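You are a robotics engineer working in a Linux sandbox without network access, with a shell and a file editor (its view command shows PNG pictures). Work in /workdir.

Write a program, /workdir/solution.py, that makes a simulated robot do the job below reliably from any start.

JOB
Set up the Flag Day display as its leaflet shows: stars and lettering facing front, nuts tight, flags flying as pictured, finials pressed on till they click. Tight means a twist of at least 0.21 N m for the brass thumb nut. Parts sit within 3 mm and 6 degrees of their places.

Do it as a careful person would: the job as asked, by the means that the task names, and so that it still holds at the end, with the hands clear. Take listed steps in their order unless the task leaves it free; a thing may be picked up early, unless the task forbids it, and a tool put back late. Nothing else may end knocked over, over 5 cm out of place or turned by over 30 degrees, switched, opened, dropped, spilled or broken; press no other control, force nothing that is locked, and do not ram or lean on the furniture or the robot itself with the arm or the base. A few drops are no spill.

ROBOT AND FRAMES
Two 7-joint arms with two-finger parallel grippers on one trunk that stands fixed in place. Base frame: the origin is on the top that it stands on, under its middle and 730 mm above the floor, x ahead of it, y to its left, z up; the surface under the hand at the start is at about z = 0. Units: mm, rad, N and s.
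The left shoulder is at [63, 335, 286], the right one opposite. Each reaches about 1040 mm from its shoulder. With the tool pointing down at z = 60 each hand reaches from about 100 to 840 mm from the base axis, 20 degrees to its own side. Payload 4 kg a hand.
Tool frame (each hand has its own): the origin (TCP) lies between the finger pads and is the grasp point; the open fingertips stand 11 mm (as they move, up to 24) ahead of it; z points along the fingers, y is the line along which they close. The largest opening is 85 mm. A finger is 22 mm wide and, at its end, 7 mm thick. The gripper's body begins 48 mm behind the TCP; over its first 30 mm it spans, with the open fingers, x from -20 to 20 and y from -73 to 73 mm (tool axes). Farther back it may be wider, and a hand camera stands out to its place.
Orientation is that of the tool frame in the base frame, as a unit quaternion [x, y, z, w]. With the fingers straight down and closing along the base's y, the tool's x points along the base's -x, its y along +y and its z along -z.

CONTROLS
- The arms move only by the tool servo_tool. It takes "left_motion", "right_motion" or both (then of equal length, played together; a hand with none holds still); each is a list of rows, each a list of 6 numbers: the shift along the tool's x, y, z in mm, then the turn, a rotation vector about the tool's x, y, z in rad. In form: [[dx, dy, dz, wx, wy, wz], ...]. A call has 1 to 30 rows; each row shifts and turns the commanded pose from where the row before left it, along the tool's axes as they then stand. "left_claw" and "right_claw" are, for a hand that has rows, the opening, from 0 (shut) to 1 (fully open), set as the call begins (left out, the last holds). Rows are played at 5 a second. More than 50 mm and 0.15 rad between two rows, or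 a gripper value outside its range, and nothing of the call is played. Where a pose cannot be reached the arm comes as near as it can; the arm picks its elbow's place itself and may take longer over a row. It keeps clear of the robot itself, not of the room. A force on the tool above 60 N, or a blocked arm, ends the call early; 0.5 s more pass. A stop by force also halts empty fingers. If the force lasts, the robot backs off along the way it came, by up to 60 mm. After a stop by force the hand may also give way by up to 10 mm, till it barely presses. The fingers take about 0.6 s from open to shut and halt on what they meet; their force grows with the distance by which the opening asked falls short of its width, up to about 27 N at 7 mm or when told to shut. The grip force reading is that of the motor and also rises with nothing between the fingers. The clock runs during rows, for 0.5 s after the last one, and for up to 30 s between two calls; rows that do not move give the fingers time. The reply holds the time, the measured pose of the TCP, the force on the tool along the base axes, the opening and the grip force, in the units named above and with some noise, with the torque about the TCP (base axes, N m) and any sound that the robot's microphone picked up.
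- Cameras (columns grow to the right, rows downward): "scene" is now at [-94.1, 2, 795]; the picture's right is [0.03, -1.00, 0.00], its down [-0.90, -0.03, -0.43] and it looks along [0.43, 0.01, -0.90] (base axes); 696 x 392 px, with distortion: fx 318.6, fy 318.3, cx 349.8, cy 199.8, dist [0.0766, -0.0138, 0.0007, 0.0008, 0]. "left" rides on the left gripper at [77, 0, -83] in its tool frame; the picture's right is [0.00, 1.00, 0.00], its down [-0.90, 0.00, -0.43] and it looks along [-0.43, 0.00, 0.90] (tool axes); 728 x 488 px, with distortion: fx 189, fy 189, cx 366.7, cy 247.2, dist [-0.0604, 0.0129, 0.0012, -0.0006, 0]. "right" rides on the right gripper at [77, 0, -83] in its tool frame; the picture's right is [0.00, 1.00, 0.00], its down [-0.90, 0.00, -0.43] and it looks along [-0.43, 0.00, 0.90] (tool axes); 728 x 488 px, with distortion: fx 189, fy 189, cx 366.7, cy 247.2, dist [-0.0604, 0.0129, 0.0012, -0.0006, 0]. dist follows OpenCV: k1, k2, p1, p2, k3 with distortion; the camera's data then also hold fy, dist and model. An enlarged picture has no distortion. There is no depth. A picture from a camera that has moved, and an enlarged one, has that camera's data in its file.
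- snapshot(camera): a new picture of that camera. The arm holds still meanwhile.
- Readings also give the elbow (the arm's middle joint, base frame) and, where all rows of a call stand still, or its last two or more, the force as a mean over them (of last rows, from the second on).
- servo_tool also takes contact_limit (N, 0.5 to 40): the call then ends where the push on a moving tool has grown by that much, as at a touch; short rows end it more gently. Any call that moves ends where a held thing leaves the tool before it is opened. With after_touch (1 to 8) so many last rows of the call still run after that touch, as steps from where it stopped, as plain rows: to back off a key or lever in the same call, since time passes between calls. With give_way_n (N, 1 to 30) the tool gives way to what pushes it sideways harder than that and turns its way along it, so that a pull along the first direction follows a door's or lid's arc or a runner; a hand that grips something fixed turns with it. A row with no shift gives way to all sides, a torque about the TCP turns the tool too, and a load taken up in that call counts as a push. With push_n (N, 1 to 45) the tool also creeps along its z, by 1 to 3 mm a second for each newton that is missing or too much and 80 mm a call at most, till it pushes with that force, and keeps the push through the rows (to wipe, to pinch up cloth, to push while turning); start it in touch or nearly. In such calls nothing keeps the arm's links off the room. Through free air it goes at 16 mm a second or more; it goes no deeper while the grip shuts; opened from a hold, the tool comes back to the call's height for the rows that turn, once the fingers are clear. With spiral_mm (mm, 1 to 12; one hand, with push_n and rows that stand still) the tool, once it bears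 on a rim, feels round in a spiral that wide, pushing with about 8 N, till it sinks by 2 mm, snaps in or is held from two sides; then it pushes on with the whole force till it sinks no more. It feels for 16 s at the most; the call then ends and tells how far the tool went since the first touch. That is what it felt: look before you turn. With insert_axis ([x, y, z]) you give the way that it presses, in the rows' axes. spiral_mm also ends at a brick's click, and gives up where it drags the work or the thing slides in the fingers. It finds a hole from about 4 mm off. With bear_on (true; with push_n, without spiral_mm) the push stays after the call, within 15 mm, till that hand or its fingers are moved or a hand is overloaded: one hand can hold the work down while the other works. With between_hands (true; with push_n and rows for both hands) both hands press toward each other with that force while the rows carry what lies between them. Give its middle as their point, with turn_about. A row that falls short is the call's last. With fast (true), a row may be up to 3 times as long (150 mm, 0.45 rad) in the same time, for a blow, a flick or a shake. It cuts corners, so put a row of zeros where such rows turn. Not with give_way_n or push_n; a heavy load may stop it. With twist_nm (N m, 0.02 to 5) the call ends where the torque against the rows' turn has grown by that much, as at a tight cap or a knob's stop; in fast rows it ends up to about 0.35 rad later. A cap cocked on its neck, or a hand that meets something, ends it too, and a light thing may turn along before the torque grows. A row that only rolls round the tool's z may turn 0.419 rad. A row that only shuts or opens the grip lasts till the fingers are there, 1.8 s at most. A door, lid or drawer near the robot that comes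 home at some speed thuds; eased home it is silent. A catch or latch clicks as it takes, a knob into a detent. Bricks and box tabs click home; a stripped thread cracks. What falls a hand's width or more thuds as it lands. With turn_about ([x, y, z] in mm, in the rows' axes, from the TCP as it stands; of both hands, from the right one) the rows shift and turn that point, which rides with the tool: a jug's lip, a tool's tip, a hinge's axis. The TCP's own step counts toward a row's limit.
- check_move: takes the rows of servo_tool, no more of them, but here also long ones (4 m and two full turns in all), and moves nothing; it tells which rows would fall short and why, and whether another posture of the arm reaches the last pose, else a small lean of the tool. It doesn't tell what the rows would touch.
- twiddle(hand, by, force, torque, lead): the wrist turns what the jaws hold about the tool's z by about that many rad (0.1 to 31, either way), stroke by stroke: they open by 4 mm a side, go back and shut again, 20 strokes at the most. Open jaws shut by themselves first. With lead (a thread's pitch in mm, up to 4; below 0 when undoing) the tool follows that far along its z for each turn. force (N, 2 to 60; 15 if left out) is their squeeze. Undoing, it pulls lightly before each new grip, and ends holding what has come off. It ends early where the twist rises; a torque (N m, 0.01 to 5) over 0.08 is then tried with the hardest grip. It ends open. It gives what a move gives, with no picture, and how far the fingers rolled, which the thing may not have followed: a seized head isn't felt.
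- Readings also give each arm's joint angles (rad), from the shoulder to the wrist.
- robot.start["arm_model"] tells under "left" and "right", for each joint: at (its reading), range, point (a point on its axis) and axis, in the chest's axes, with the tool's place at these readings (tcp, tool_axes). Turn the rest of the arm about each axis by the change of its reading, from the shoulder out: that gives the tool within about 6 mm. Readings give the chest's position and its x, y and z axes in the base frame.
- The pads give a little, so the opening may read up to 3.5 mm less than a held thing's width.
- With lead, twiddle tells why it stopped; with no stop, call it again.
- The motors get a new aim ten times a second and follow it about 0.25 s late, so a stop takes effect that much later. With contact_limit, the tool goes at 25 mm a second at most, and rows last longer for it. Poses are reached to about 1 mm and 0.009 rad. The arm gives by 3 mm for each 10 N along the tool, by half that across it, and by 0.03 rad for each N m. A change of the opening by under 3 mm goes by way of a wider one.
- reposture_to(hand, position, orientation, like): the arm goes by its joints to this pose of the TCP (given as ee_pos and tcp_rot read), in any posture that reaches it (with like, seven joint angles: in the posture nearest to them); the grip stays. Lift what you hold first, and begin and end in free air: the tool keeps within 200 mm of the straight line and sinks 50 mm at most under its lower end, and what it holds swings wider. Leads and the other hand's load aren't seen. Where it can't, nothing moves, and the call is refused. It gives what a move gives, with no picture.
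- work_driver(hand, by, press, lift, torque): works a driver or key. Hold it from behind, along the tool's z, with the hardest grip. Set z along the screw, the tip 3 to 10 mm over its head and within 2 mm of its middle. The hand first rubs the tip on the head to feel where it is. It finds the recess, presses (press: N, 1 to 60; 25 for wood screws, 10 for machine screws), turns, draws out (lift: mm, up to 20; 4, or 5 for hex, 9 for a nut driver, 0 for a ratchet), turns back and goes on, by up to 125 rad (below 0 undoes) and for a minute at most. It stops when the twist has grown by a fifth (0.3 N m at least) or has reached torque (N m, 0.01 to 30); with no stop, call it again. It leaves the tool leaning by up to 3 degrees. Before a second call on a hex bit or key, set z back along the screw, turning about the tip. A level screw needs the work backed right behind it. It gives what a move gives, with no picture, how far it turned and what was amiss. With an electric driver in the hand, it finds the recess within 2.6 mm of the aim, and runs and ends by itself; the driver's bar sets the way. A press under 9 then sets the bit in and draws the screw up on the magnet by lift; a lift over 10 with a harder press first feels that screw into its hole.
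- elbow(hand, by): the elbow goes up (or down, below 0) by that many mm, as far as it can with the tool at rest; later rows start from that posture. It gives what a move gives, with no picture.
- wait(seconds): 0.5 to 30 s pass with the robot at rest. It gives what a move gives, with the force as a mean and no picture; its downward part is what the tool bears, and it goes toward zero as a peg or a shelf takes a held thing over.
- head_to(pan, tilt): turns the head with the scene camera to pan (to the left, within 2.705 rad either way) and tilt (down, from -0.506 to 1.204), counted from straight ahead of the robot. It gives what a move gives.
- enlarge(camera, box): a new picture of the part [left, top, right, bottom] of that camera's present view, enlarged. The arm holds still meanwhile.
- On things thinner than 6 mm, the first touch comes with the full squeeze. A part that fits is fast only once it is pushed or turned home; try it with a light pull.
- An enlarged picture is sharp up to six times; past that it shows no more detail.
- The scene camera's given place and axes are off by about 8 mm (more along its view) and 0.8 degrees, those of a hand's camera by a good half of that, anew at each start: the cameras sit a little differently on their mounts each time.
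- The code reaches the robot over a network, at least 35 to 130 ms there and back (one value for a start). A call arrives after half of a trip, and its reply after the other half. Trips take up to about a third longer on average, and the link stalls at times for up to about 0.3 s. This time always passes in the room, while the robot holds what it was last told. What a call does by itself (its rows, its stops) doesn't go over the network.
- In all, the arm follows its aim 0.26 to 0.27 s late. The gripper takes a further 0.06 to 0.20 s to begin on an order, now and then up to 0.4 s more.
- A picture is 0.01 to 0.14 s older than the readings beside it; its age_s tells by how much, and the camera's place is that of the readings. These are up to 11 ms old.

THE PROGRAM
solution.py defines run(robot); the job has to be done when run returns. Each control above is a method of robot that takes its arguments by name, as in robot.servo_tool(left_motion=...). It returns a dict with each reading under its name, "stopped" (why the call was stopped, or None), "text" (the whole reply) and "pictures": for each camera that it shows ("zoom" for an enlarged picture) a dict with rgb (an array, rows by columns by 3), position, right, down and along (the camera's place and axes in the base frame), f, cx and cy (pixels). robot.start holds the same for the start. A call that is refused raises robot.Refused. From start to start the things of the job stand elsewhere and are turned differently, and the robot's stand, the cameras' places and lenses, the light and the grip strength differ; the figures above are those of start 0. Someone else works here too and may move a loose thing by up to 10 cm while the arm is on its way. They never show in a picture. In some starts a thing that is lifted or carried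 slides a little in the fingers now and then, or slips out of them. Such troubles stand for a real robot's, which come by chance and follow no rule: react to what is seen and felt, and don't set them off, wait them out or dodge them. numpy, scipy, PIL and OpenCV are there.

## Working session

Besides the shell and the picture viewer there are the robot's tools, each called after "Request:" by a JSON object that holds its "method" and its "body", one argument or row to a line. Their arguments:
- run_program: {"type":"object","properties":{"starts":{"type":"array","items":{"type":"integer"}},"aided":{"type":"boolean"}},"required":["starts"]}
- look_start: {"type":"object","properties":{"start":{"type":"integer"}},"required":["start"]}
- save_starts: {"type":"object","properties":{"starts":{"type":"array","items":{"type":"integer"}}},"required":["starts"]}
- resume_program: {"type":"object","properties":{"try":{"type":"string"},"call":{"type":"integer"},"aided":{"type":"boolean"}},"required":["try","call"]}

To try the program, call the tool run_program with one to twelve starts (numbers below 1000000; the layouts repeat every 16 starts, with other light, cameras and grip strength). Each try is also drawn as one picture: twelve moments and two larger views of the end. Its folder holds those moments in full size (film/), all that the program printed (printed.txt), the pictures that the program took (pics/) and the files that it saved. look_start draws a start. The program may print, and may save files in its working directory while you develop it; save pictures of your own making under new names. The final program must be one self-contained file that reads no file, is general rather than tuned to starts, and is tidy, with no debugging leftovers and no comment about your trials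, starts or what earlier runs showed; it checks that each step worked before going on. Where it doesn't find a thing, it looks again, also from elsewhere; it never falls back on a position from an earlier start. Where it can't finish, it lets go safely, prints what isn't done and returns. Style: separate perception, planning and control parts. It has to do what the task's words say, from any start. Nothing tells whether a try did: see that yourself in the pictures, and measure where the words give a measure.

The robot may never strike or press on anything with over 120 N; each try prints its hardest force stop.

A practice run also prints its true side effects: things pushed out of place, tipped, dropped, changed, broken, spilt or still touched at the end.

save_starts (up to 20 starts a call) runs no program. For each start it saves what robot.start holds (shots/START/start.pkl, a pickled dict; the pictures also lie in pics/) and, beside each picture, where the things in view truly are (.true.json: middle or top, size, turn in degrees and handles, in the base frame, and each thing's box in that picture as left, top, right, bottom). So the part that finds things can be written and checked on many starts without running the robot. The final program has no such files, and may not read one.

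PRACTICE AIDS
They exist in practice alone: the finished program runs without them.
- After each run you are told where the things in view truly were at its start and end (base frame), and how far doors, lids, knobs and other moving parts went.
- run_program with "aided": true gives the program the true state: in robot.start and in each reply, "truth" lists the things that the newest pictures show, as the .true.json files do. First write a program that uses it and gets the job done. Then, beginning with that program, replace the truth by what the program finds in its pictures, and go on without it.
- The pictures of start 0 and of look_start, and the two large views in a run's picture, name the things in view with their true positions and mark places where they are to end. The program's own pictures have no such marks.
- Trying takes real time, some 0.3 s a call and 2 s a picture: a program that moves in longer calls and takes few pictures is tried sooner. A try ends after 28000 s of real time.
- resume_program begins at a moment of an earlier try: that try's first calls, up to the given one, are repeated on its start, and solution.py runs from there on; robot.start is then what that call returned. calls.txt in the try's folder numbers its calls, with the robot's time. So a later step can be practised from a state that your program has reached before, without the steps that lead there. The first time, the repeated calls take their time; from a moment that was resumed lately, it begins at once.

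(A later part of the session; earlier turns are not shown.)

```bash
cd /workdir; cat src/e_job.py | sed -n 420,680p
```

```text
        for depth, force in ((5.5, 11.0), (9.0, 7.0)):
            hand.feel_towards(self.tool_for(shift(z=-depth)), force, 0.8)
            trace("pressed", force, self.offset())
            if self.place.link.clicks > clicks:
                return
        hand.set_fingers(self.step.width + 5)
        hand.load = None
        for force in (16.0, 26.0):
            tips, over = hand.aim @ shift(z=fingertip(4)), self.goal() @ shift(z=FINIAL_HEIGHT + 12)
            hand.glide(frame(over[:3, 3] - tips[:3, 3]) @ hand.aim, 10.0)
            hand.set_fingers(4.0)
            hand.feel_towards(frame(-26 * self.way_out) @ hand.aim, force, 0.9)
            if self.place.link.clicks > clicks:
                return hand.move_by(12 * self.way_out)
        raise Setback(f"the {self.step.name} does not click")

    def screw_down(self):
        """Turns the nut, which is held on the start of its thread, stroke by stroke till it is tight."""
        hand, width, goal, lead = self.hand, self.step.width, self.goal(), THREAD_PITCH / (2 * np.pi)
        back, forth = free_roll(hand.arm, hand.posture, hand_balls(width + 9) + (0, 0, -3, 0), self.place.obstacles())
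        trace("roll", back, forth)
        if forth - back < 0.7:
            raise Setback(f"no room to turn the {self.step.name}")
        first = [self.tool_for(shift(z=THREAD_LENGTH - 0.5 - lead * roll) @ turn(-roll * Z))
                 for roll in np.arange(0, min(forth, 3.0) + 0.01, 0.13)]
        hand.play(rows_through([hand.aim] + first))
        turned = roll = 0.13 * (len(first) - 1)
        hand.load, seated = None, False
        for _ in range(int(75 / (forth - back)) + 3):
            height = 0.0 if seated else max(THREAD_LENGTH - lead * turned, 0.0)
            start = goal @ shift(z=height) @ turn(-back * Z) @ grip_at(2.3, 0, 0, 0, width).tool
            there = hand.aim @ turn((back - roll) * Z)
            hand.play([STILL] * 2 + rolling_rows(back - roll) + rows_between(there, start, 5.0), width + 8)
            if seated:
                hand.squeeze()
                twists = []
                for _ in range(int(min(2.4, forth - back) / 0.15)):
                    hand.play(rolling_rows(0.15), 0.0)
                    twists.append(-hand.reading("torque") @ hand.tool[:3, 2])
                trace("twists", np.array(twists))
                if max(twists) > TIGHT:
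                    return
                roll, seated = back + 0.15 * len(twists), False
            else:
                reply = hand.play([STILL] * 3 + rolling_rows(forth - back, min(height, lead * (forth - back))), 0.0, twist_nm=0.16)
                roll = back + (-heading(inverse(goal @ turn(-back * Z)) @ hand.tool @ TOOL_DOWN) + 0.3) % (2 * np.pi) - 0.3
                turned, seated = turned + roll - back, bool(reply["stopped"])
                trace("stroke", turned, hand.posture, hand.reading("elbow"))
                if not hand.holds(width):
                    raise Setback(f"the {self.step.name} is not on its stud")
        raise Setback(f"the {self.step.name} does not get tight")

    def insert(self):
        if self.shape is PLAQUE:
            self.slot_in()
        elif self.shape is NUT:
            self.touch_off()
            self.enter(np.eye(4), 1.3)
            self.screw_down()
        elif self.shape is FINIAL:
            self.enter(np.eye(4), 3.0, rounds=(2, 2, 3))
            self.press_on()
        else:
            self.enter(np.eye(4), 6.0)
            self.slide_home()

    def turn_flag(self, plan, angle):
        """Turns a flag in its socket by its finial."""
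        hand, finial = self.hand, plan.pick.part
        self.way_out = finial[:3, 2]
        hand.set_fingers(self.step.width + self.step.play)
        self.place.travel(plan.pick.hover, plan.pick.posture)
        if not hand.feel_towards(finial @ plan.grip, 3.0)["stopped"]:
            hand.squeeze()
        if hand.holds(self.step.width):
            hand.glide(finial @ turn(angle * Z) @ plan.grip, 1.0)
        self.let_go()

    def back_out(self):
        """Draws the held part out of its seat, if it is in or near it."""
        x, y, height = self.offset()[:3, 3]
        if np.hypot(x, y) < 25 and -30 < height < self.step.entry + 15:
            self.hand.feel_towards(frame((self.step.entry + 20 - height) * self.way_out) @ self.hand.aim, 10.0)

    def seat(self):
        for attempt in range(4):
            try:
                if attempt == 2:
                    self.place.refind_display()
                self.hover(self.goal() if attempt else None)
                checkpoint(self.place, step=self.step, like=self.like)
                return self.insert()
            except Setback as setback:
                trace("setback while seating:", setback)
                if not self.hand.load or not self.hand.holds(self.step.width):
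                    raise
                self.back_out()
        raise Setback(f"the {self.step.name} cannot be seated")

    def inspect(self):
        """Checks that the part sits in its place, and enters it as mounted; or else, if it is there at all, as loose."""
        goal = self.step.goal() @ self.like
        if self.shape in FLAGS.values():
            self.room.mounted.append(thing := Thing(self.shape, sagged(goal, SOCKET_DEPTH / 2)))
            try:
                pose = self.place.sight_flag(thing)
            finally:
                self.room.mounted.remove(thing)
        elif self.shape is FINIAL:
            pose = goal
        else:
            screens = boxes_of(thing for thing in [self.room.foot] + self.room.mounted if self.shape is not PLINTH)
            view = self.place.look(around(goal, self.shape.points, 12), screens)
            sigma = (2, 0.3, 6, 0.02, 0.08, 0) if self.shape is PLAQUE else (0.6, 0.6, 4, 0.02, 0.02, 0.2 * (self.shape is NUT))
            fit = fit_pose(self.shape, [view], goal, goal, sigma, 6)
            trace("inspect", self.step.name, goal, fit, show=(view, self.shape, fit.pose))
            pose = fit.pose if fit.holds(0.3) else None
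        true_state(self.place, self.step)
        if pose is None:
            raise Setback(f"the {self.step.name} is not seen in its place")
        askew = (inverse(goal) @ pose)[2, 3] > 2.8 or goal[:3, 2] @ pose[:3, 2] < np.cos(4.5 * DEG)
        if askew and self.shape is not NUT and not self.step.retaken:
            trace("MISPLACED", inverse(goal) @ pose)
            self.step.retaken = True
            self.room.loose.append(Thing(self.shape, pose, np.inf))
            raise Setback(f"the {self.step.name} sits askew")
        if self.shape in FLAGS.values():
            goal = sagged(goal, SOCKET_DEPTH / 2) @ turn(heading(inverse(goal) @ pose) * Z)
        self.step.thing = Thing(self.shape, goal)
        self.room.mounted.append(self.step.thing)

    def break_off(self):
        """After a setback: frees the hand, and returns the spot near which the part should be."""
        hand = self.hand
        if hand.load and hand.holds(self.step.width):
            try:
                self.put_back()
            except Setback as setback:
                trace("not put back:", setback)
                hand.feel_towards(shift(z=45) @ hand.aim, 10.0)
                self.set_down()
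        else:
            if hand.load and np.linalg.norm((hand.held - self.source.pose)[:2, 3]) < 25:
                self.room.loose.append(self.source)     # it has most likely fallen back
            hand.load = None
            hand.set_fingers(max(self.step.width, hand.opening) + 5)
            hand.feel_towards(frame(40 * self.way_out) @ hand.aim, 10.0)
        return hand.tool[:3, 3] * (1, 1, 0)


class Job:
    """Goes through the leaflet's steps, and tries again after setbacks."""
    SETBACKS = 6        # in a row

    def __init__(self, robot):
        self.place = Workplace(robot)
        self.arms = [hand.arm for hand in self.place.hands.values()]
        self.foot, self.stages = leaflet_steps()
        self.handling = None
        self.last_spot = None       # where a part was last missed

    def persist(self, action):
        for remaining in reversed(range(self.SETBACKS)):
            try:
                return action()
            except Setback as setback:
                trace("SETBACK", setback)
                if self.handling:
                    handling, self.handling = self.handling, None
                    self.last_spot = handling.break_off()
                if not remaining:
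                    raise

    def do_one_of(self, steps):
        place, room, shape = self.place, self.place.room, steps[0].shape
        checkpoint(place)
        if room.missing(shape, room.things()) and (self.last_spot is not None or not room.known(shape)):
            place.look_again(shape, room.foot.pose[:3, 3] if self.last_spot is None else self.last_spot)
        self.last_spot = None
        if not room.known(shape):
            raise DeadEnd(f"no part for the {steps[0].name} is to be found")
        things = room.known(shape)[:len(steps)]
        plan = plan_stage(self.arms, self.tolls(), steps, things, room)
        if plan is None:
            return self.stand_up(steps[0], things)
        trace("plan", plan.step.name, plan.arm.side, plan.cost, plan.grip)
        place.take_over(plan.arm.side)
        self.handling = Handling(place, plan.step)
        self.handling.fetch(plan)
        self.handling.seat()
        self.handling.let_go()
        self.handling.inspect()
        self.handling = None

    def stand_up(self, step, things):
        """Moves a part that cannot be seated from where it lies to where it stands free."""
        place = self.place
        plan = plan_stage(self.arms, self.tolls(), [step.towards(home) for home in place.room.homes(step.shape)], things, place.room)
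        if plan is None:
            place.room.loose = [thing for thing in place.room.loose if thing not in things]
            raise Setback(f"the part for the {step.name} cannot be got at")
        trace("plan", "standing " + plan.step.name, plan.arm.side, plan.cost, plan.grip)
        place.take_over(plan.arm.side)
        self.handling = Handling(place, step)
        self.handling.fetch(plan)
        self.handling.source, self.handling.taken_at = Thing(step.shape, plan.step.seat, np.inf), None
        self.handling.put_back()
        self.handling = None
        raise Setback(f"the part for the {step.name} had to be moved first")

    def do_all(self):
        if self.foot.thing is None:
            self.persist(self.place.survey)
            self.foot.thing = self.place.room.foot
        for steps in self.stages:
            while todo := [step for step in steps if step.thing is None]:
                self.persist(lambda: self.do_one_of(todo))
        checkpoint(self.place)
        for _ in range(4):
            if not any([self.persist(lambda: self.straighten(finial)) for finial in self.stages[-1]]):
                return
        raise Setback("the flags do not stay straight")

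    def straighten(self, finial):
        """Looks how the flag under that finial flies and, if need be, turns it. Returns whether it had to."""
        place, flag = self.place, finial.base
        pose = place.sight_flag(flag.thing)
        if pose is None:
            raise Setback(f"the {flag.name} is not seen")
        flag.thing.pose = pose
        finial.thing.pose, twist = finial.goal(), flag.twist()
        trace("twist", flag.name, twist / DEG)
        true_state(place, flag)
        if abs(twist) < STRAIGHT:
            return False
        plan = plan_regrip(self.arms, self.tolls(), finial, place.room)
        place.take_over(plan.arm.side)
        self.handling = Handling(place, finial)
        self.handling.turn_flag(plan, -twist)
        self.handling, flag.thing.pose = None, pose @ turn(-twist * Z)
        return True

    def tolls(self):
        """What it costs to bring each hand into play."""
        return {side: 0.0 if hand is self.place.hand else 0.25 if hand.calibrated else 0.5 for side, hand in self.place.hands.items()}

    def undone(self):
        return [step.name for steps in self.stages for step in steps if step.thing is None]


def run(robot):
    job = Job(robot)
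    try:
        job.do_all()
    except (Setback, DeadEnd) as reason:
        trace('STOPPED', reason)
        print(f"Stopped, because {reason}. Not done: {', '.join(job.undone()) or 'the last check'}.")
    if job.place.hand and not job.place.hand.load:
        with suppress(Setback):
            job.place.park(job.place.hand)
```

```bash
cd /workdir; cat src/b_perception.py | sed -n 1,300p
```

```text
# ======================================================================================
# Perception
# ======================================================================================

def ramp(value, off, on):
    return np.clip((value - off) / (on - off), 0, 1)


# Colour classes, from the logarithms of red/green, blue/green and brightness relative to the table's wood.
COLOURS = {
    "gold": lambda r, b, light: ramp(b + np.minimum(r, 0) - np.clip(light, 0, 0.2), -0.33, -0.55) * ramp(np.abs(r - 0.15), 0.55, 0.35),
    "red": lambda r, b, light: ramp(r, 0.35, 0.65),
    "blue": lambda r, b, light: ramp(b, 0.4, 0.6) * ramp(r, 0.2, 0.05) * ramp(light, 0.1, -0.2),
    "iron": lambda r, b, light: ramp(b, 0.05, 0.18) * ramp(b, 0.6, 0.45) * ramp(np.abs(r + 0.15), 0.35, 0.2)
    * ramp(light, -0.2, -0.45),
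    "white": lambda r, b, light: ramp(b - r, 0.06, 0.2) * ramp(b, 0.5, 0.38) * ramp(light, -0.7, -0.45)
    * ramp(r, -0.45, -0.3),
}


class View:
    """A picture as a pinhole camera sees it, with that camera's pose."""

    def __init__(self, picture, pose):
        self.rgb, self.pose = np.ascontiguousarray(picture["rgb"]), pose
        self.f, self.centre = picture["f"], np.array([picture["cx"], picture["cy"]])
        if "dist" in picture:
            lens = np.array([[self.f, 0, picture["cx"]], [0, picture["fy"], picture["cy"]], [0, 0, 1]])
            flat = np.array([[self.f, 0, picture["cx"]], [0, self.f, picture["cy"]], [0, 0, 1]])
            self.rgb = cv2.undistort(self.rgb, lens, np.asarray(picture["dist"], float), None, flat)
        self.size = np.array(self.rgb.shape[1::-1])
        self.smooth = cv2.GaussianBlur(self.rgb.astype(np.float32), (0, 0), 0.8)
        self.wood = None        # the table's colour in this camera
        self.tool = None        # the tool's pose, for a hand camera
        self.screens = []       # boxes that hide what lies behind them
        self._classes = {}

    @property
    def eye(self):
        return self.pose[:3, 3]

    def pinhole(self, local):
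        return local[..., :2] / np.maximum(local[..., 2:], 1.0) * self.f + self.centre

    def project(self, points):
        return self.pinhole(carry(inverse(self.pose), points))

    def depth(self, points):
        return carry(inverse(self.pose), points)[..., 2]

    def ground(self, pixel, z):
        """The point at height z that the pixel shows."""
        ray = self.pose[:3, :3] @ np.append((np.asarray(pixel) - self.centre) / self.f, 1.0)
        return self.eye + ray * (z - self.eye[2]) / min(ray[2], -1e-3)

    def within(self, pixels, border=3):
        return ((pixels >= border) & (pixels < self.size - 1 - border)).all(axis=-1)

    def shows(self, points):
        shown = self.within(self.project(points)) & (self.depth(points) > 10)
        for box in self.screens:
            shown &= ~box.hides(self.eye, points)
        return shown

    def tints(self):
        logs = np.log((self.smooth + 3) / (self.wood + 3)).astype(np.float32)
        return logs[..., 0] - logs[..., 1], logs[..., 2] - logs[..., 1], logs[..., 1]

    def likeness(self, colour):
        if colour not in self._classes:
            self._classes[colour] = COLOURS[colour](*self.tints()).astype(np.float32)
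        return self._classes[colour]

    def evidence(self, colour):
        """+1 where a pixel has the colour, -1 where it has not, 0 where the view is blocked."""
        signed = 2 * self.likeness(colour) - 1
        for box in self.screens:
            if self.depth(box.corners()).min() > 5:
                paint(signed, [self.project(box.corners())], 0.0)
        return signed


def sample(image, pixels):
    pixels = np.asarray(pixels, np.float32)
    grid = pixels.reshape(-1, pixels.shape[-2], 2)
    values = cv2.remap(image, grid, None, cv2.INTER_LINEAR, borderMode=cv2.BORDER_CONSTANT)
    return values.reshape(pixels.shape[:-1] + image.shape[2:])


def paint(image, pixel_sets, value):
    for pixels in pixel_sets:
        hull = cv2.convexHull(np.clip(pixels * 8, -3e5, 3e5).round().astype(np.int32))
        cv2.fillConvexPoly(image, hull, value, shift=3)
    return image


def wood_colour(view):
    """The table's colour: the median of the wood-like pixels in front of the robot."""
    points = np.array(list(product(range(120, 560, 8), range(-350, 350, 8), [0])), float)
    colours = sample(view.smooth, view.project(points[view.shows(points)])) + 1
    red, blue = np.log(colours[:, 0] / colours[:, 1]), np.log(colours[:, 2] / colours[:, 1])
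    warmth = np.where((colours[:, 1] > 45) & (red < 0.6), red - blue, 0.0)
    typical = np.percentile(warmth, 75)
    return np.median(colours[np.abs(warmth - typical) < 0.08], axis=0)


# ---- Fitting a shape's edges to pictures ----

def walk(corners, pixels, spacing):
    """Points and directions along a closed polygon, about that many pixels apart."""
    lengths = np.minimum(np.linalg.norm(np.roll(pixels, -1, axis=0) - pixels, axis=1), 1500.0)
    ends = np.cumsum(lengths)
    marks = np.linspace(0, ends[-1], max(20, int(ends[-1] / spacing)), endpoint=False) + 0.01 * ends[-1]
    marks %= ends[-1] + 1e-9
    side = np.minimum(np.searchsorted(ends, marks), len(ends) - 1)
    steps = (np.roll(corners, -1, axis=0) - corners)[side]
    share = 1 - (ends[side] - marks) / (lengths[side] + 1e-9)
    return corners[side] + steps * np.clip(share, 0, 1)[:, None], unit(steps)


OUTLINE, HOLE, CREASE = range(3)
STRONG = 12     # a step in colour that counts as an edge whatever the colours are


def visible_edges(shape, local, view):
    """Points on the shape's edges in its own frame, their outward directions in the picture, and their kinds.
    local is the shape's pose in the camera's frame."""
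    def pixels_of(points):
        return view.pinhole(carry(local, points))

    def dots(loop, kind):
        points, along = walk(loop, pixels_of(loop), 5.0)
        tangent = unit(pixels_of(points + 0.05 * along) - pixels_of(points))
        winding = np.sign(cv2.contourArea(pixels_of(loop).astype(np.float32), oriented=True))
        normals = winding * np.c_[tangent[:, 1], -tangent[:, 0]]
        keep = (kind == HOLE) | ((sample(cover, pixels_of(points) + 2.5 * normals) < 60) == (kind == OUTLINE))
        return points[keep], normals[keep], np.full(keep.sum(), kind)

    def facing(rim):
        return unit(np.cross(rim[1] - rim[0], rim[2] - rim[1])) @ unit(inverse(local)[:3, 3] - rim[0])

    loops = [piece[cv2.convexHull(pixels_of(piece).astype(np.float32), returnPoints=False).ravel()] for piece in shape.pieces]
    cover = paint(np.zeros(view.size[::-1], np.uint8), [pixels_of(loop) for loop in loops], 255)
    found = [dots(loop, OUTLINE) for loop in loops] + [dots(rim, HOLE) for rim in shape.holes if facing(rim) > 0.6]
    found += [dots(rim, CREASE) for rim in shape.creases if facing(rim) > 0.2]
    points, normals, kinds = (np.concatenate(column) for column in zip(*found))
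    shown = view.shows(carry(view.pose @ local, points))
    return points[shown], normals[shown], kinds[shown]


def find_edges(view, colour, pixels, normals, kinds, reach, fringe):
    """For each pixel, how far along its normal the picture's edge lies, and whether there is one.
    Colours are judged fringe pixels to either side of the edge, since shiny things mirror their background near it."""
    offsets, kinds = np.arange(-reach - 3, reach + 3.01, 0.5), kinds[:, None]
    line = pixels[:, None] + offsets[None, :, None] * normals[:, None]
    across = np.c_[-normals[:, 1], normals[:, 0]][:, None]
    profile = sum(sample(view.smooth, line + k * across) for k in (-1.2, 0, 1.2)) / 3
    inside, outside = (sample(view.likeness(colour), line[:, 6:-6] + k * normals[:, None]) for k in (-fringe, fringe))
    change = profile[:, 4:] - profile[:, :-4]
    slope = np.where(kinds == HOLE, np.maximum(change.sum(axis=2), 0) / np.sqrt(3), np.linalg.norm(change, axis=2))
    middle = slope[:, 4:-4]
    peak = (middle >= slope[:, 3:-5]) & (middle >= slope[:, 5:-3]) & (middle > 4)
    fitting = np.choose(kinds, [(0.1 + inside) * (1.15 - outside), 1 / (1 + profile[:, :-12].mean(axis=2) / 15), 0.5 + inside])
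    score = peak * np.sqrt(middle) * fitting * np.exp(-0.5 * (offsets[6:-6] / (0.8 * reach)) ** 2)
    rows, best = np.arange(len(pixels)), score.argmax(axis=1)
    before, at, after = (slope[rows, best + 4 + k] for k in (-2, 0, 2))
    fine = np.clip(0.5 * (before - after) / np.minimum(before - 2 * at + after, -1e-6), -0.5, 0.5)
    sure = (kinds != OUTLINE) | (inside > 0.2) | (middle > STRONG)
    return offsets[6:-6][best] + fine, (sure & (score > 0))[rows, best]


def swung(pose, axes, turns):
    """The pose, turned in several ways about the x and y of the axes."""
    moves = np.tile(np.eye(4), (len(turns), 1, 1))
    moves[:, :3, :3] = Rotation.from_rotvec(np.c_[turns, np.zeros(len(turns))]).as_matrix()
    return axes @ moves @ inverse(axes) @ pose


def edge_scores(shape, view, guess, poses):
    """For each of these poses near the guess, how well the shape's edges lie on those of the picture, from 0 to 1."""
    points, normals, _ = visible_edges(shape, inverse(view.pose) @ guess, view)
    if len(points) < 8:
        return np.zeros(len(poses))
    pixels = view.project(carry_each(poses, points))
    across = normals * max(1.0, 0.25 * view.f / np.median(view.depth(carry(guess, points))))
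    along = across[:, ::-1] * (-1, 1)
    steps, slants = (np.linalg.norm(sample(view.smooth, pixels + way) - sample(view.smooth, pixels - way), axis=2) for way in (across, along))
    strength = np.maximum(steps - slants, 0) * view.within(pixels, 6)
    weights = 1 / (3 + (normals @ normals.T > 0.85).sum(axis=1))      # a long straight edge tells no more than a short one
    return strength / (strength + 8) @ weights / weights.sum()


def disc(radius, pitch):
    spots = np.array(list(product(np.arange(-radius, radius + 1e-6, pitch), repeat=2)))
    return spots[np.linalg.norm(spots, axis=1) <= radius]


@dataclass(eq=False)
class Fit:
    values: np.ndarray          # the fitted parameters
    spread: np.ndarray          # their standard errors
    count: int = 0              # the number of points on the visible outline that the pictures confirm
    total: int = 0              # the number of all its points
    weakest: float = 0.0        # the confirmed share of its least confirmed side
    pose: np.ndarray = None

    @property
    def support(self):
        return self.count / max(self.total, 1)

    @property
    def score(self):
        return 2 * self.count - self.total

    def holds(self, support=0.6, weakest=0.0):
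        return self.support >= support and self.weakest >= weakest and self.count >= 15


def weakest_side(normals, confirmed):
    """The least share of confirmed points among the four sides of an outline."""
    angles = np.arctan2(normals[:, 1], normals[:, 0])
    sides = np.round((angles - np.angle(np.exp(4j * angles).sum()) / 4) / (np.pi / 2)).astype(int) % 4
    return min((confirmed[sides == side].mean() for side in range(4) if np.sum(sides == side) >= 3), default=0.0)


@dataclass(eq=False)
class Edges:
    """A shape's visible edge points and where one picture shows them."""
    view: View
    points: np.ndarray
    normals: np.ndarray
    kinds: np.ndarray
    seen_at: np.ndarray
    found: np.ndarray
    tolerance: np.ndarray

    def misses(self, local):
        return ((self.view.pinhole(carry(local, self.points)) - self.seen_at) * self.normals).sum(axis=1)


def match_edges(shape, local, view, reach):
    points, normals, kinds = visible_edges(shape, local, view)
    if not len(points):
        return None
    placed = carry(local, points)
    pixels, per_mm = view.pinhole(placed), view.f / np.median(placed[:, 2])
    span = int(np.clip(max(reach, 0.7) * per_mm, 3, 70))
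    offset, found = find_edges(view, shape.colour, pixels, normals, kinds, span, max(3.0, 0.9 * per_mm))
    return Edges(view, points, normals, kinds, pixels + offset[:, None] * normals, found, np.full(len(points), span / 6))


def align(shape, views, local_pose, sigma, reach):
    """Finds the parameters for which the shape's edges meet those of the pictures.
    local_pose(values, view) is the shape's pose in the camera's frame; sigma is each parameter's prior spread, and
    reach is how many mm the edges may be off at first."""
    def gather(name):
        return np.concatenate([getattr(edges, name) for edges in matches])

    def misses(trial):
        return np.concatenate([edges.misses(local_pose(trial, edges.view)) for edges in matches])

    sigma = np.asarray(sigma, float)
    free, values = np.flatnonzero(sigma), np.zeros(len(sigma))
    for share in (1.0, 1.0, 0.5, 0.25, 0.0, 0.0, 0.0):
        matches = [edges for view in views if (edges := match_edges(shape, local_pose(values, view), view, share * reach))]
        if not matches or gather("found").sum() < 8:
            return Fit(values, sigma)
        found, tolerance, on_outline = gather("found"), gather("tolerance"), gather("kinds") == OUTLINE
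        errors = misses(values)
        slopes = [(misses(values + 1e-4 * sigma * np.eye(len(sigma))[k]) - errors) / 1e-4 for k in free]
        slopes, swell = np.transpose(slopes + [0.5 * on_outline]), 0.0      # blur makes a whole outline swell or shrink
        for loosen in (4, 2, 1, 1, 1):
            weights = found / (1 + (errors / (loosen * tolerance)) ** 2) / (2 * tolerance) ** 2
            normal = slopes.T @ (slopes * weights[:, None]) + np.eye(len(free) + 1)
            step = -np.linalg.solve(normal, slopes.T @ (weights * errors) + np.append(values[free] / sigma[free], swell))
            values[free] += step[:-1] * sigma[free]
            errors, swell = errors + slopes @ step, swell + step[-1]
    spread = sigma.copy()
    spread[free] *= np.sqrt(np.diag(np.linalg.inv(normal)))[:-1]
    confirmed = (found & (np.abs(errors) < 3 * tolerance))[on_outline]
    return Fit(values, spread, int(confirmed.sum()), len(confirmed), weakest_side(gather("normals")[on_outline], confirmed))


def fit_pose(shape, views, guess, axes, sigma, reach):
    """Refines a pose by shifts along and turns about the given axes."""
    rest = inverse(axes) @ guess
    fit = align(shape, views, lambda values, view: inverse(view.pose) @ axes @ nudge(values) @ rest, sigma, reach)
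    fit.pose = axes @ nudge(fit.values) @ rest
    return fit


def fit_on_table(shape, views, guess, reach):
    spin = 0.3 if shape.period or guess[2, 2] < 0.9 else 0.0
    return fit_pose(shape, views, guess, frame(guess[:3, 3]), (30, 30, 0, 0, 0, spin), reach)


def fit_held(shape, view, guess, pads, slide, pivot, reach=6):
    """A part between the fingers, which may have slid along its own z and pivoted about the pads by about that much."""
```

```bash
cd /workdir; cat src/b_perception.py | sed -n 300,570p
```

```text
    """A part between the fingers, which may have slid along its own z and pivoted about the pads by about that much."""
    closing = view.tool[:3, 1]
    axes = from_axes(pads, (np.cross(closing, guess[:3, 2]), closing, guess[:3, 2]))
    return fit_pose(shape, [view], guess, axes, (2, 0.7, slide, 0.01, pivot, 0.2 if shape is NUT else 0.005), reach)


def colour_breaks(view, poses):
    """For a staff in each of these poses, the greatest step in colour along the middle of its lower end (if that shows)."""
    near_rim = STAFF_RADIUS * unit(carry(inverse(poses[0]), view.eye) * (1, 1, 0)) + 1.5 * Z
    ends = carry_each(poses, near_rim[None])
    rays = unit(ends - view.eye)
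    line = ends + np.arange(1.0, 16, 0.5)[:, None] * unit(np.cross(rays, np.cross(poses[:, None, :3, 2], rays)))
    shown = view.shows(line.reshape(-1, 3)).reshape(len(poses), -1)
    steps = np.linalg.norm(np.diff(sample(view.smooth, view.project(line)), axis=1), axis=2)
    return np.where(shown[:, 5], (steps[:, :-4] * np.logical_and.accumulate(shown, axis=1)[:, 5:]).max(axis=1), np.inf)


def locate_held_staff(shape, view, guess, pads):
    """A staff between the fingers, by its lower end, which must not be mistaken for the rim of a hole behind it."""
    axes, length = frame(pads, view.tool[:3, :3]), np.linalg.norm(guess[:3, 3] - pads)
    asides, swings = np.arange(-2.4, 2.5, 0.4), np.arange(-35, 35, 0.35)
    poses = swung(guess, axes, np.array(list(product(asides, swings))) / length).reshape(len(asides), -1, 4, 4)
    tolls = 0.3 * ramp(colour_breaks(view, poses[len(asides) // 2]), 5, 20) + 0.1 * np.tanh(np.abs(swings) / 12)
    scores = edge_scores(shape, view, guess, poses.reshape(-1, 4, 4)) - np.tile(tolls, len(asides))
    start = poses.reshape(-1, 4, 4)[scores.argmax()] if view.shows(guess[None, :3, 3])[0] else guess
    return fit_held(shape, view, start, pads, 0.1, 0.01, 0)


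def locate_held(shape, view, guess, pads, slide):
    """A part between the fingers, which may have moved far from the guess, or not at all."""
    def merit(fit):
        return fit.support + 0.2 * fit.weakest + 0.002 * fit.count - 0.2 * angle_between(guess, fit.pose)

    if shape in FLAGS.values():
        return locate_held_staff(shape, view, guess, pads)
    axes, extent = frame(pads, view.tool[:3, :3]), np.linalg.norm(carry(guess, shape.points) - pads, axis=1).max()
    fit = fit_held(shape, view, guess, pads, slide, 0.06)
    if not fit.holds(0.75):
        pivots = np.arange(0, 0.9, min(10 / extent, 0.25))
        moves = [nudge((x, 0, z, 0, pivot, 0)) for pivot in {*pivots, *-pivots} for x, z in product((0, -8, 8), (0, 8))]
        fit = max((fit_held(shape, view, axes @ move @ inverse(axes) @ guess, pads, slide, 0.06) for move in moves), key=merit)
    if abs((inverse(guess) @ fit.pose)[2, 3]) < 1.8 and guess[:3, 2] @ fit.pose[:3, 2] > np.cos(0.06):
        firm = fit_held(shape, view, guess, pads, 0.1, 0.02)
        fit = firm if firm.support > fit.support - 0.1 else fit
    return fit


def fit_mount(views, mount, foot):
    """The camera's true place on the hand and the foot's pose, from pictures of the foot taken from several sides."""
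    def local_pose(values, view):
        return inverse(view.tool @ mount @ nudge(values[6:])) @ foot @ nudge(values)

    fit = align(FOOT, views, local_pose, (30, 30, 0, 0, 0, 0.2, 10, 10, 10, 0.03, 0.03, 0.03), 14)
    fit.pose = foot @ nudge(fit.values)
    return fit, mount @ nudge(fit.values[6:])


# ---- Finding things whose place is not known ----

def match_outline(view, signed, shape, pose):
    """Slides the shape's outline over the evidence near that pose.
    Returns the best pose, how many pixels it explains, and how well it is filled and set off from its surroundings."""
    centre = shape.points.mean(axis=0)
    for _ in range(2):
        outlines = [view.project(carry(pose, piece)) for piece in shape.pieces]
        low, high = np.vstack(outlines).min(axis=0), np.vstack(outlines).max(axis=0)
        zoom, rim, slack = 72 / (high - low).max(), 6, 34
        size = np.ceil((high - low) * zoom).astype(int) + 2 * rim + 1
        body = paint(np.zeros(size[::-1], np.float32), [(points - low) * zoom + rim for points in outlines], 1.0)
        halo = cv2.dilate(body, np.ones((2 * rim + 1,) * 2)) - cv2.dilate(body, np.ones((5, 5)))
        warp = np.c_[zoom * np.eye(2), rim + slack - zoom * low]
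        patch = cv2.warpAffine(signed, warp, tuple(int(n) for n in size + 2 * slack))
        filled, around = (cv2.matchTemplate(patch, kernel / max(kernel.sum(), 1), cv2.TM_CCORR) for kernel in (body, halo))
        row, column = np.unravel_index((filled - 0.5 * around).argmax(), filled.shape)
        middle = carry(pose, centre)
        moved = view.ground(view.project(middle) + (np.array([column, row]) - slack) / zoom, middle[2])
        pose = shift(*(moved - middle)) @ pose
    return pose, filled[row, column] * body.sum() / zoom ** 2, filled[row, column], -around[row, column]


def find_on_table(view, shapes, allowed=lambda point: True):
    """All things of these shapes, which share a colour, that the view shows lying on the table: (shape, fit) pairs."""
    signed, found = view.evidence(shapes[0].colour), []
    if shapes[0].colour == "white":
        signed = cv2.morphologyEx(signed, cv2.MORPH_CLOSE, np.ones((5, 5)))
    for _ in range(2):
        count, labels, stats, centres = cv2.connectedComponentsWithStats((signed > 0.2).astype(np.uint8))
        known = len(found)
        for blob in sorted(range(1, count), key=lambda k: -stats[k, cv2.CC_STAT_AREA])[:25]:
            trials = []
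            for shape in shapes:
                trials += [(shape, *match_outline(view, signed, shape, pose))
                           for pose in guesses_for(view, shape, centres[blob], stats[blob, cv2.CC_STAT_AREA], allowed)]
            trials = [trial for trial in trials if trial[3] > 0.25 and trial[4] > 0.25]
            for shape, pose, *_ in sorted(trials, key=lambda trial: -trial[2] * (1 + trial[4]))[:2]:
                fit = fit_on_table(shape, [view], pose, 8 if shape.period else 3)
                if fit.holds(0.5):
                    found.append((shape, fit))
                    paint(signed, [view.project(carry(fit.pose, 1.1 * piece)) for piece in shape.pieces], -0.3)
                    break
        if len(found) == known:
            break
    return found


def guesses_for(view, shape, pixel, area, allowed):
    """Poses of the shape that would give a blob of about that area at that pixel."""
    points = shape.points
    for rest in shape.rests:
        middle = carry(rest, points.mean(axis=0))
        spot = view.ground(pixel, middle[2])
        if area < 12 or not allowed(spot):
            continue
        period = shape.period if rest[2, 2] > 0.9 else 2 * np.pi
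        for yaw in np.arange(0, period + 1e-3 * (period == 0), 12 * DEG):
            pose = on_table(spot[0], spot[1], yaw) @ shift(-middle[0], -middle[1]) @ rest
            if view.depth(carry(pose, points)).min() > 20:
                full = cv2.contourArea(cv2.convexHull(view.project(carry(pose, points)).astype(np.float32)))
                if 0.3 < area / max(full, 1) < 3:
                    yield pose


def vote(views, colour, inside, outside, xs, ys):
    """For each shift (x, y) of two point sets, how well the first has the colour and the second has not."""
    grid = np.stack(np.meshgrid(xs, ys, [0.0], indexing="ij"), axis=-1)[:, :, 0]
    score = np.zeros(grid.shape[:2])
    for view in views:
        signed = view.evidence(colour)
        for points, sign in ((inside, 1), (outside, -1)):
            for point in points:
                score += sign * sample(signed, view.project(grid + point)) / len(points)
    return score / (2 * len(views))


def find_leaflets(view):
    """The poses of the leaflets that lean at the back of the table."""
    lean, found = turn(-LEAFLET_LEAN * X), []
    along, up = np.linspace(-0.95, 0.95, 10) * LEAFLET_HALF, np.linspace(10, 90, 5)
    inside, outside = ([(x, 0, gap) for x in along] + [(side * (LEAFLET_HALF - gap), 0, z) for side in (-1, 1) for z in up]
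                       for gap in (6, -9))
    xs, ys, yaws = np.arange(300, 760, 5.0), np.arange(-600, 1100, 8.0), np.arange(-114, -65, 3) * DEG
    scores = np.array([vote([view], "white", carry(turn(yaw * Z) @ lean, inside), carry(turn(yaw * Z) @ lean, outside), xs, ys)
                       for yaw in yaws])
    while scores.max() > 0.45:
        k, i, j = np.unravel_index(scores.argmax(), scores.shape)
        found.append(on_table(xs[i], ys[j], yaws[k]))
        scores[:, :, np.abs(ys - ys[j]) < 2 * LEAFLET_HALF] = 0
    return found


def find_table_edge(views, ys):
    """The y, among those given, at which the wood gives way to the wall on its right; None if that does not show."""
    xs, counts = np.arange(0, 640, 6.0), 0
    sides = [np.array(list(product(xs, ys + aside, [0.0]))) for aside in (-14, -5, 5, 14)]
    for view in views:
        shown = np.all([view.shows(points) for points in sides], axis=0).reshape(len(xs), -1)
        far, wall, wood, near = (sample(view.tints()[1], view.project(points.reshape(len(xs), -1, 3))) for points in sides)
        step = np.minimum(far, wall + 0.04) - np.maximum(near, wood - 0.04)
        counts += (shown & (step > 0.07) & (np.abs(near) < 0.15)).sum(axis=0)
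    return ys[counts.argmax()] if counts.max() > 50 else None


def staff_votes(views, colour, xs, ys):
    """For each spot (x, y), how much it looks as if a staff of that colour stood there in the rack."""
    heights = np.linspace(RACK_TOP + 5, RACK_FLOOR + STAFF_LENGTH[colour] - 5, 14)
    bare = heights[heights < RACK_FLOOR + STAFF_LENGTH[colour] - BANNER_DROP - BANNER_HEIGHT]
    votes = 0
    for view in views:
        beside = 11 * unit(np.cross(Z, (xs.mean(), ys.mean(), 0) - view.eye))
        flanks = [z * Z + side * beside for z in bare for side in (-1, 1)]
        votes = votes + vote([view], colour, [z * Z for z in heights], flanks, xs, ys) / len(views)
    return votes.astype(np.float32)


def find_rack(views, xs, ys, colours):
    """The pose of the rack, found by its staffs of the given colours, and the votes for a staff in each of its slots."""
    maps = {colour: staff_votes(views, colour, xs, ys) for colour in set(colours)}
    cells = np.stack(np.meshgrid(np.arange(len(ys)), np.arange(len(xs))), axis=-1)
    best = (0.0, None, None)
    for yaw in np.arange(-150, -30, 0.5) * DEG:
        offsets = [carry(turn(yaw * Z), (0, -k * RACK_PITCH, 0))[1::-1] / (xs[1] - xs[0]) for k in range(len(RACK_ORDER))]
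        votes = np.array([sample(maps[colour], cells + offset) if colour in maps else np.zeros(cells.shape[:2])
                          for colour, offset in zip(RACK_ORDER, offsets)])
        total = np.maximum(votes, 0).sum(axis=0)
        i, j = np.unravel_index(total.argmax(), total.shape)
        if total[i, j] > best[0]:
            best = (total[i, j], on_table(xs[i], ys[j], yaw), votes[:, i, j])
    return best[1:]


def fit_staff(shape, view, guess, pivot, lean):
    """A staff that stands in a hole, by its top. It may have swayed about that height, and leans by lean besides."""
    length, sways = STAFF_LENGTH[shape.colour], disc(10, 0.3)
    poses = swung(guess, guess @ shift(z=pivot), sways / (length - pivot))
    start = poses[(edge_scores(shape, view, guess, poses) - 0.0015 * (sways ** 2).sum(axis=1)).argmax()]
    return fit_pose(shape, [view], start, start @ shift(z=length), (0.6, 0.6, 0, lean, lean, 0), 0)


def fit_mounted_staff(shape, view, guess):
    """A staff that should be home in its socket, where it can lean a little."""
    axes = guess @ shift(z=SOCKET_DEPTH / 2)
    fit = fit_pose(shape, [view], guess, axes, (0.4, 0.4, 3, 0.02, 0.02, 0), 6)
    return fit if abs(fit.values[2]) > 3 else fit_pose(shape, [view], guess, axes, (0.4, 0.4, 0, 0.02, 0.02, 0), 6)


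# ---- Which way round things are ----

def brightness_at(views, points):
    """The median brightness at the points, in the views that show them; None if none does."""
    values = [sample(view.smooth, view.project(points))[view.shows(points)].mean(axis=1) for view in views]
    values = np.concatenate(values)
    return np.median(values) if len(values) else None


def face_by_holes(shape, views, pose):
    """The pose or its half turn, whichever puts the shape's holes on dark spots; None if that is not clear."""
    spots = np.array([rim.mean(axis=0) for rim in shape.holes])
    spots = spots[np.abs(spots[:, 1]) > 5]
    options = [pose, pose @ turn(np.pi * Z)]
    light = [brightness_at(views, carry(option, spots)) for option in options]
    if None in light or min(light) > 0.65 * max(light):
        return None
    return options[int(np.argmin(light))]


def face_by_lettering(views, pose):
    """The plaque's pose or its half turn, whichever has the lettering on the front; None if no face is in sight."""
    face = np.array(list(product(np.linspace(-45, 45, 60), [-3.0], np.linspace(24, 38, 12))))
    options = [pose, pose @ turn(np.pi * Z)]
    sights = [(-option[:3, 1] @ unit(view.eye - option[:3, 3]), k, view) for k, option in enumerate(options)
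              for view in views if view.shows(carry(option, face)).mean() > 0.6]
    facing, k, view = max(sights, key=lambda sight: sight[0], default=(0, 0, None))
    if facing < 0.2:
        return None
    points = carry(options[k], face)
    light = sample(view.tints()[2], view.project(points))[view.shows(points)]
    inked = np.percentile(light, 85) - np.percentile(light, 10) > 0.15
    return options[k if inked else 1 - k]


def banner_stripes(shape):
    """Points on the middle lines of a banner's stripes beside and below its canton, and +1 for red, -1 for white."""
    top = STAFF_LENGTH[shape.colour] - BANNER_DROP
    share, stripe = (grid.ravel() for grid in np.meshgrid(np.linspace(0.04, 0.97, 24), np.arange(13)))
    keep = (share > 0.45) | (stripe > 6)
    share, stripe = share[keep], stripe[keep]
    wave = 1.1 * np.sin(3 * np.pi * share + 0.35)
    points = np.c_[STAFF_RADIUS + share * BANNER_LENGTH, wave, top - (stripe + 0.5) * BANNER_HEIGHT / 13]
    return points, 1.0 - 2 * (stripe % 2)


def find_banner(shape, view, staff):
    """Turns the staff's pose about its axis till the banner's stripes meet those in the picture.
    Returns that pose and how well they agree, from 0 to 1."""
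    points, sign = banner_stripes(shape)
    redness, slides = view.tints()[0], np.arange(-2.0, 2.1, 0.5)[:, None, None] * Z

    def agreement(pose):
        shown = view.shows(carry(pose, points))
        seen = sample(redness, view.project(carry(pose, points + slides))) * shown
        seen = (seen - seen.sum(axis=1, keepdims=True) / max(shown.sum(), 1)) * shown
        return (unit(seen) @ unit(sign - sign.mean())).max()

    poses = [staff @ turn(angle * Z) for angle in np.arange(-np.pi, np.pi, 0.5 * DEG)]
    return max(((pose, agreement(pose)) for pose in poses), key=lambda option: option[1])
```

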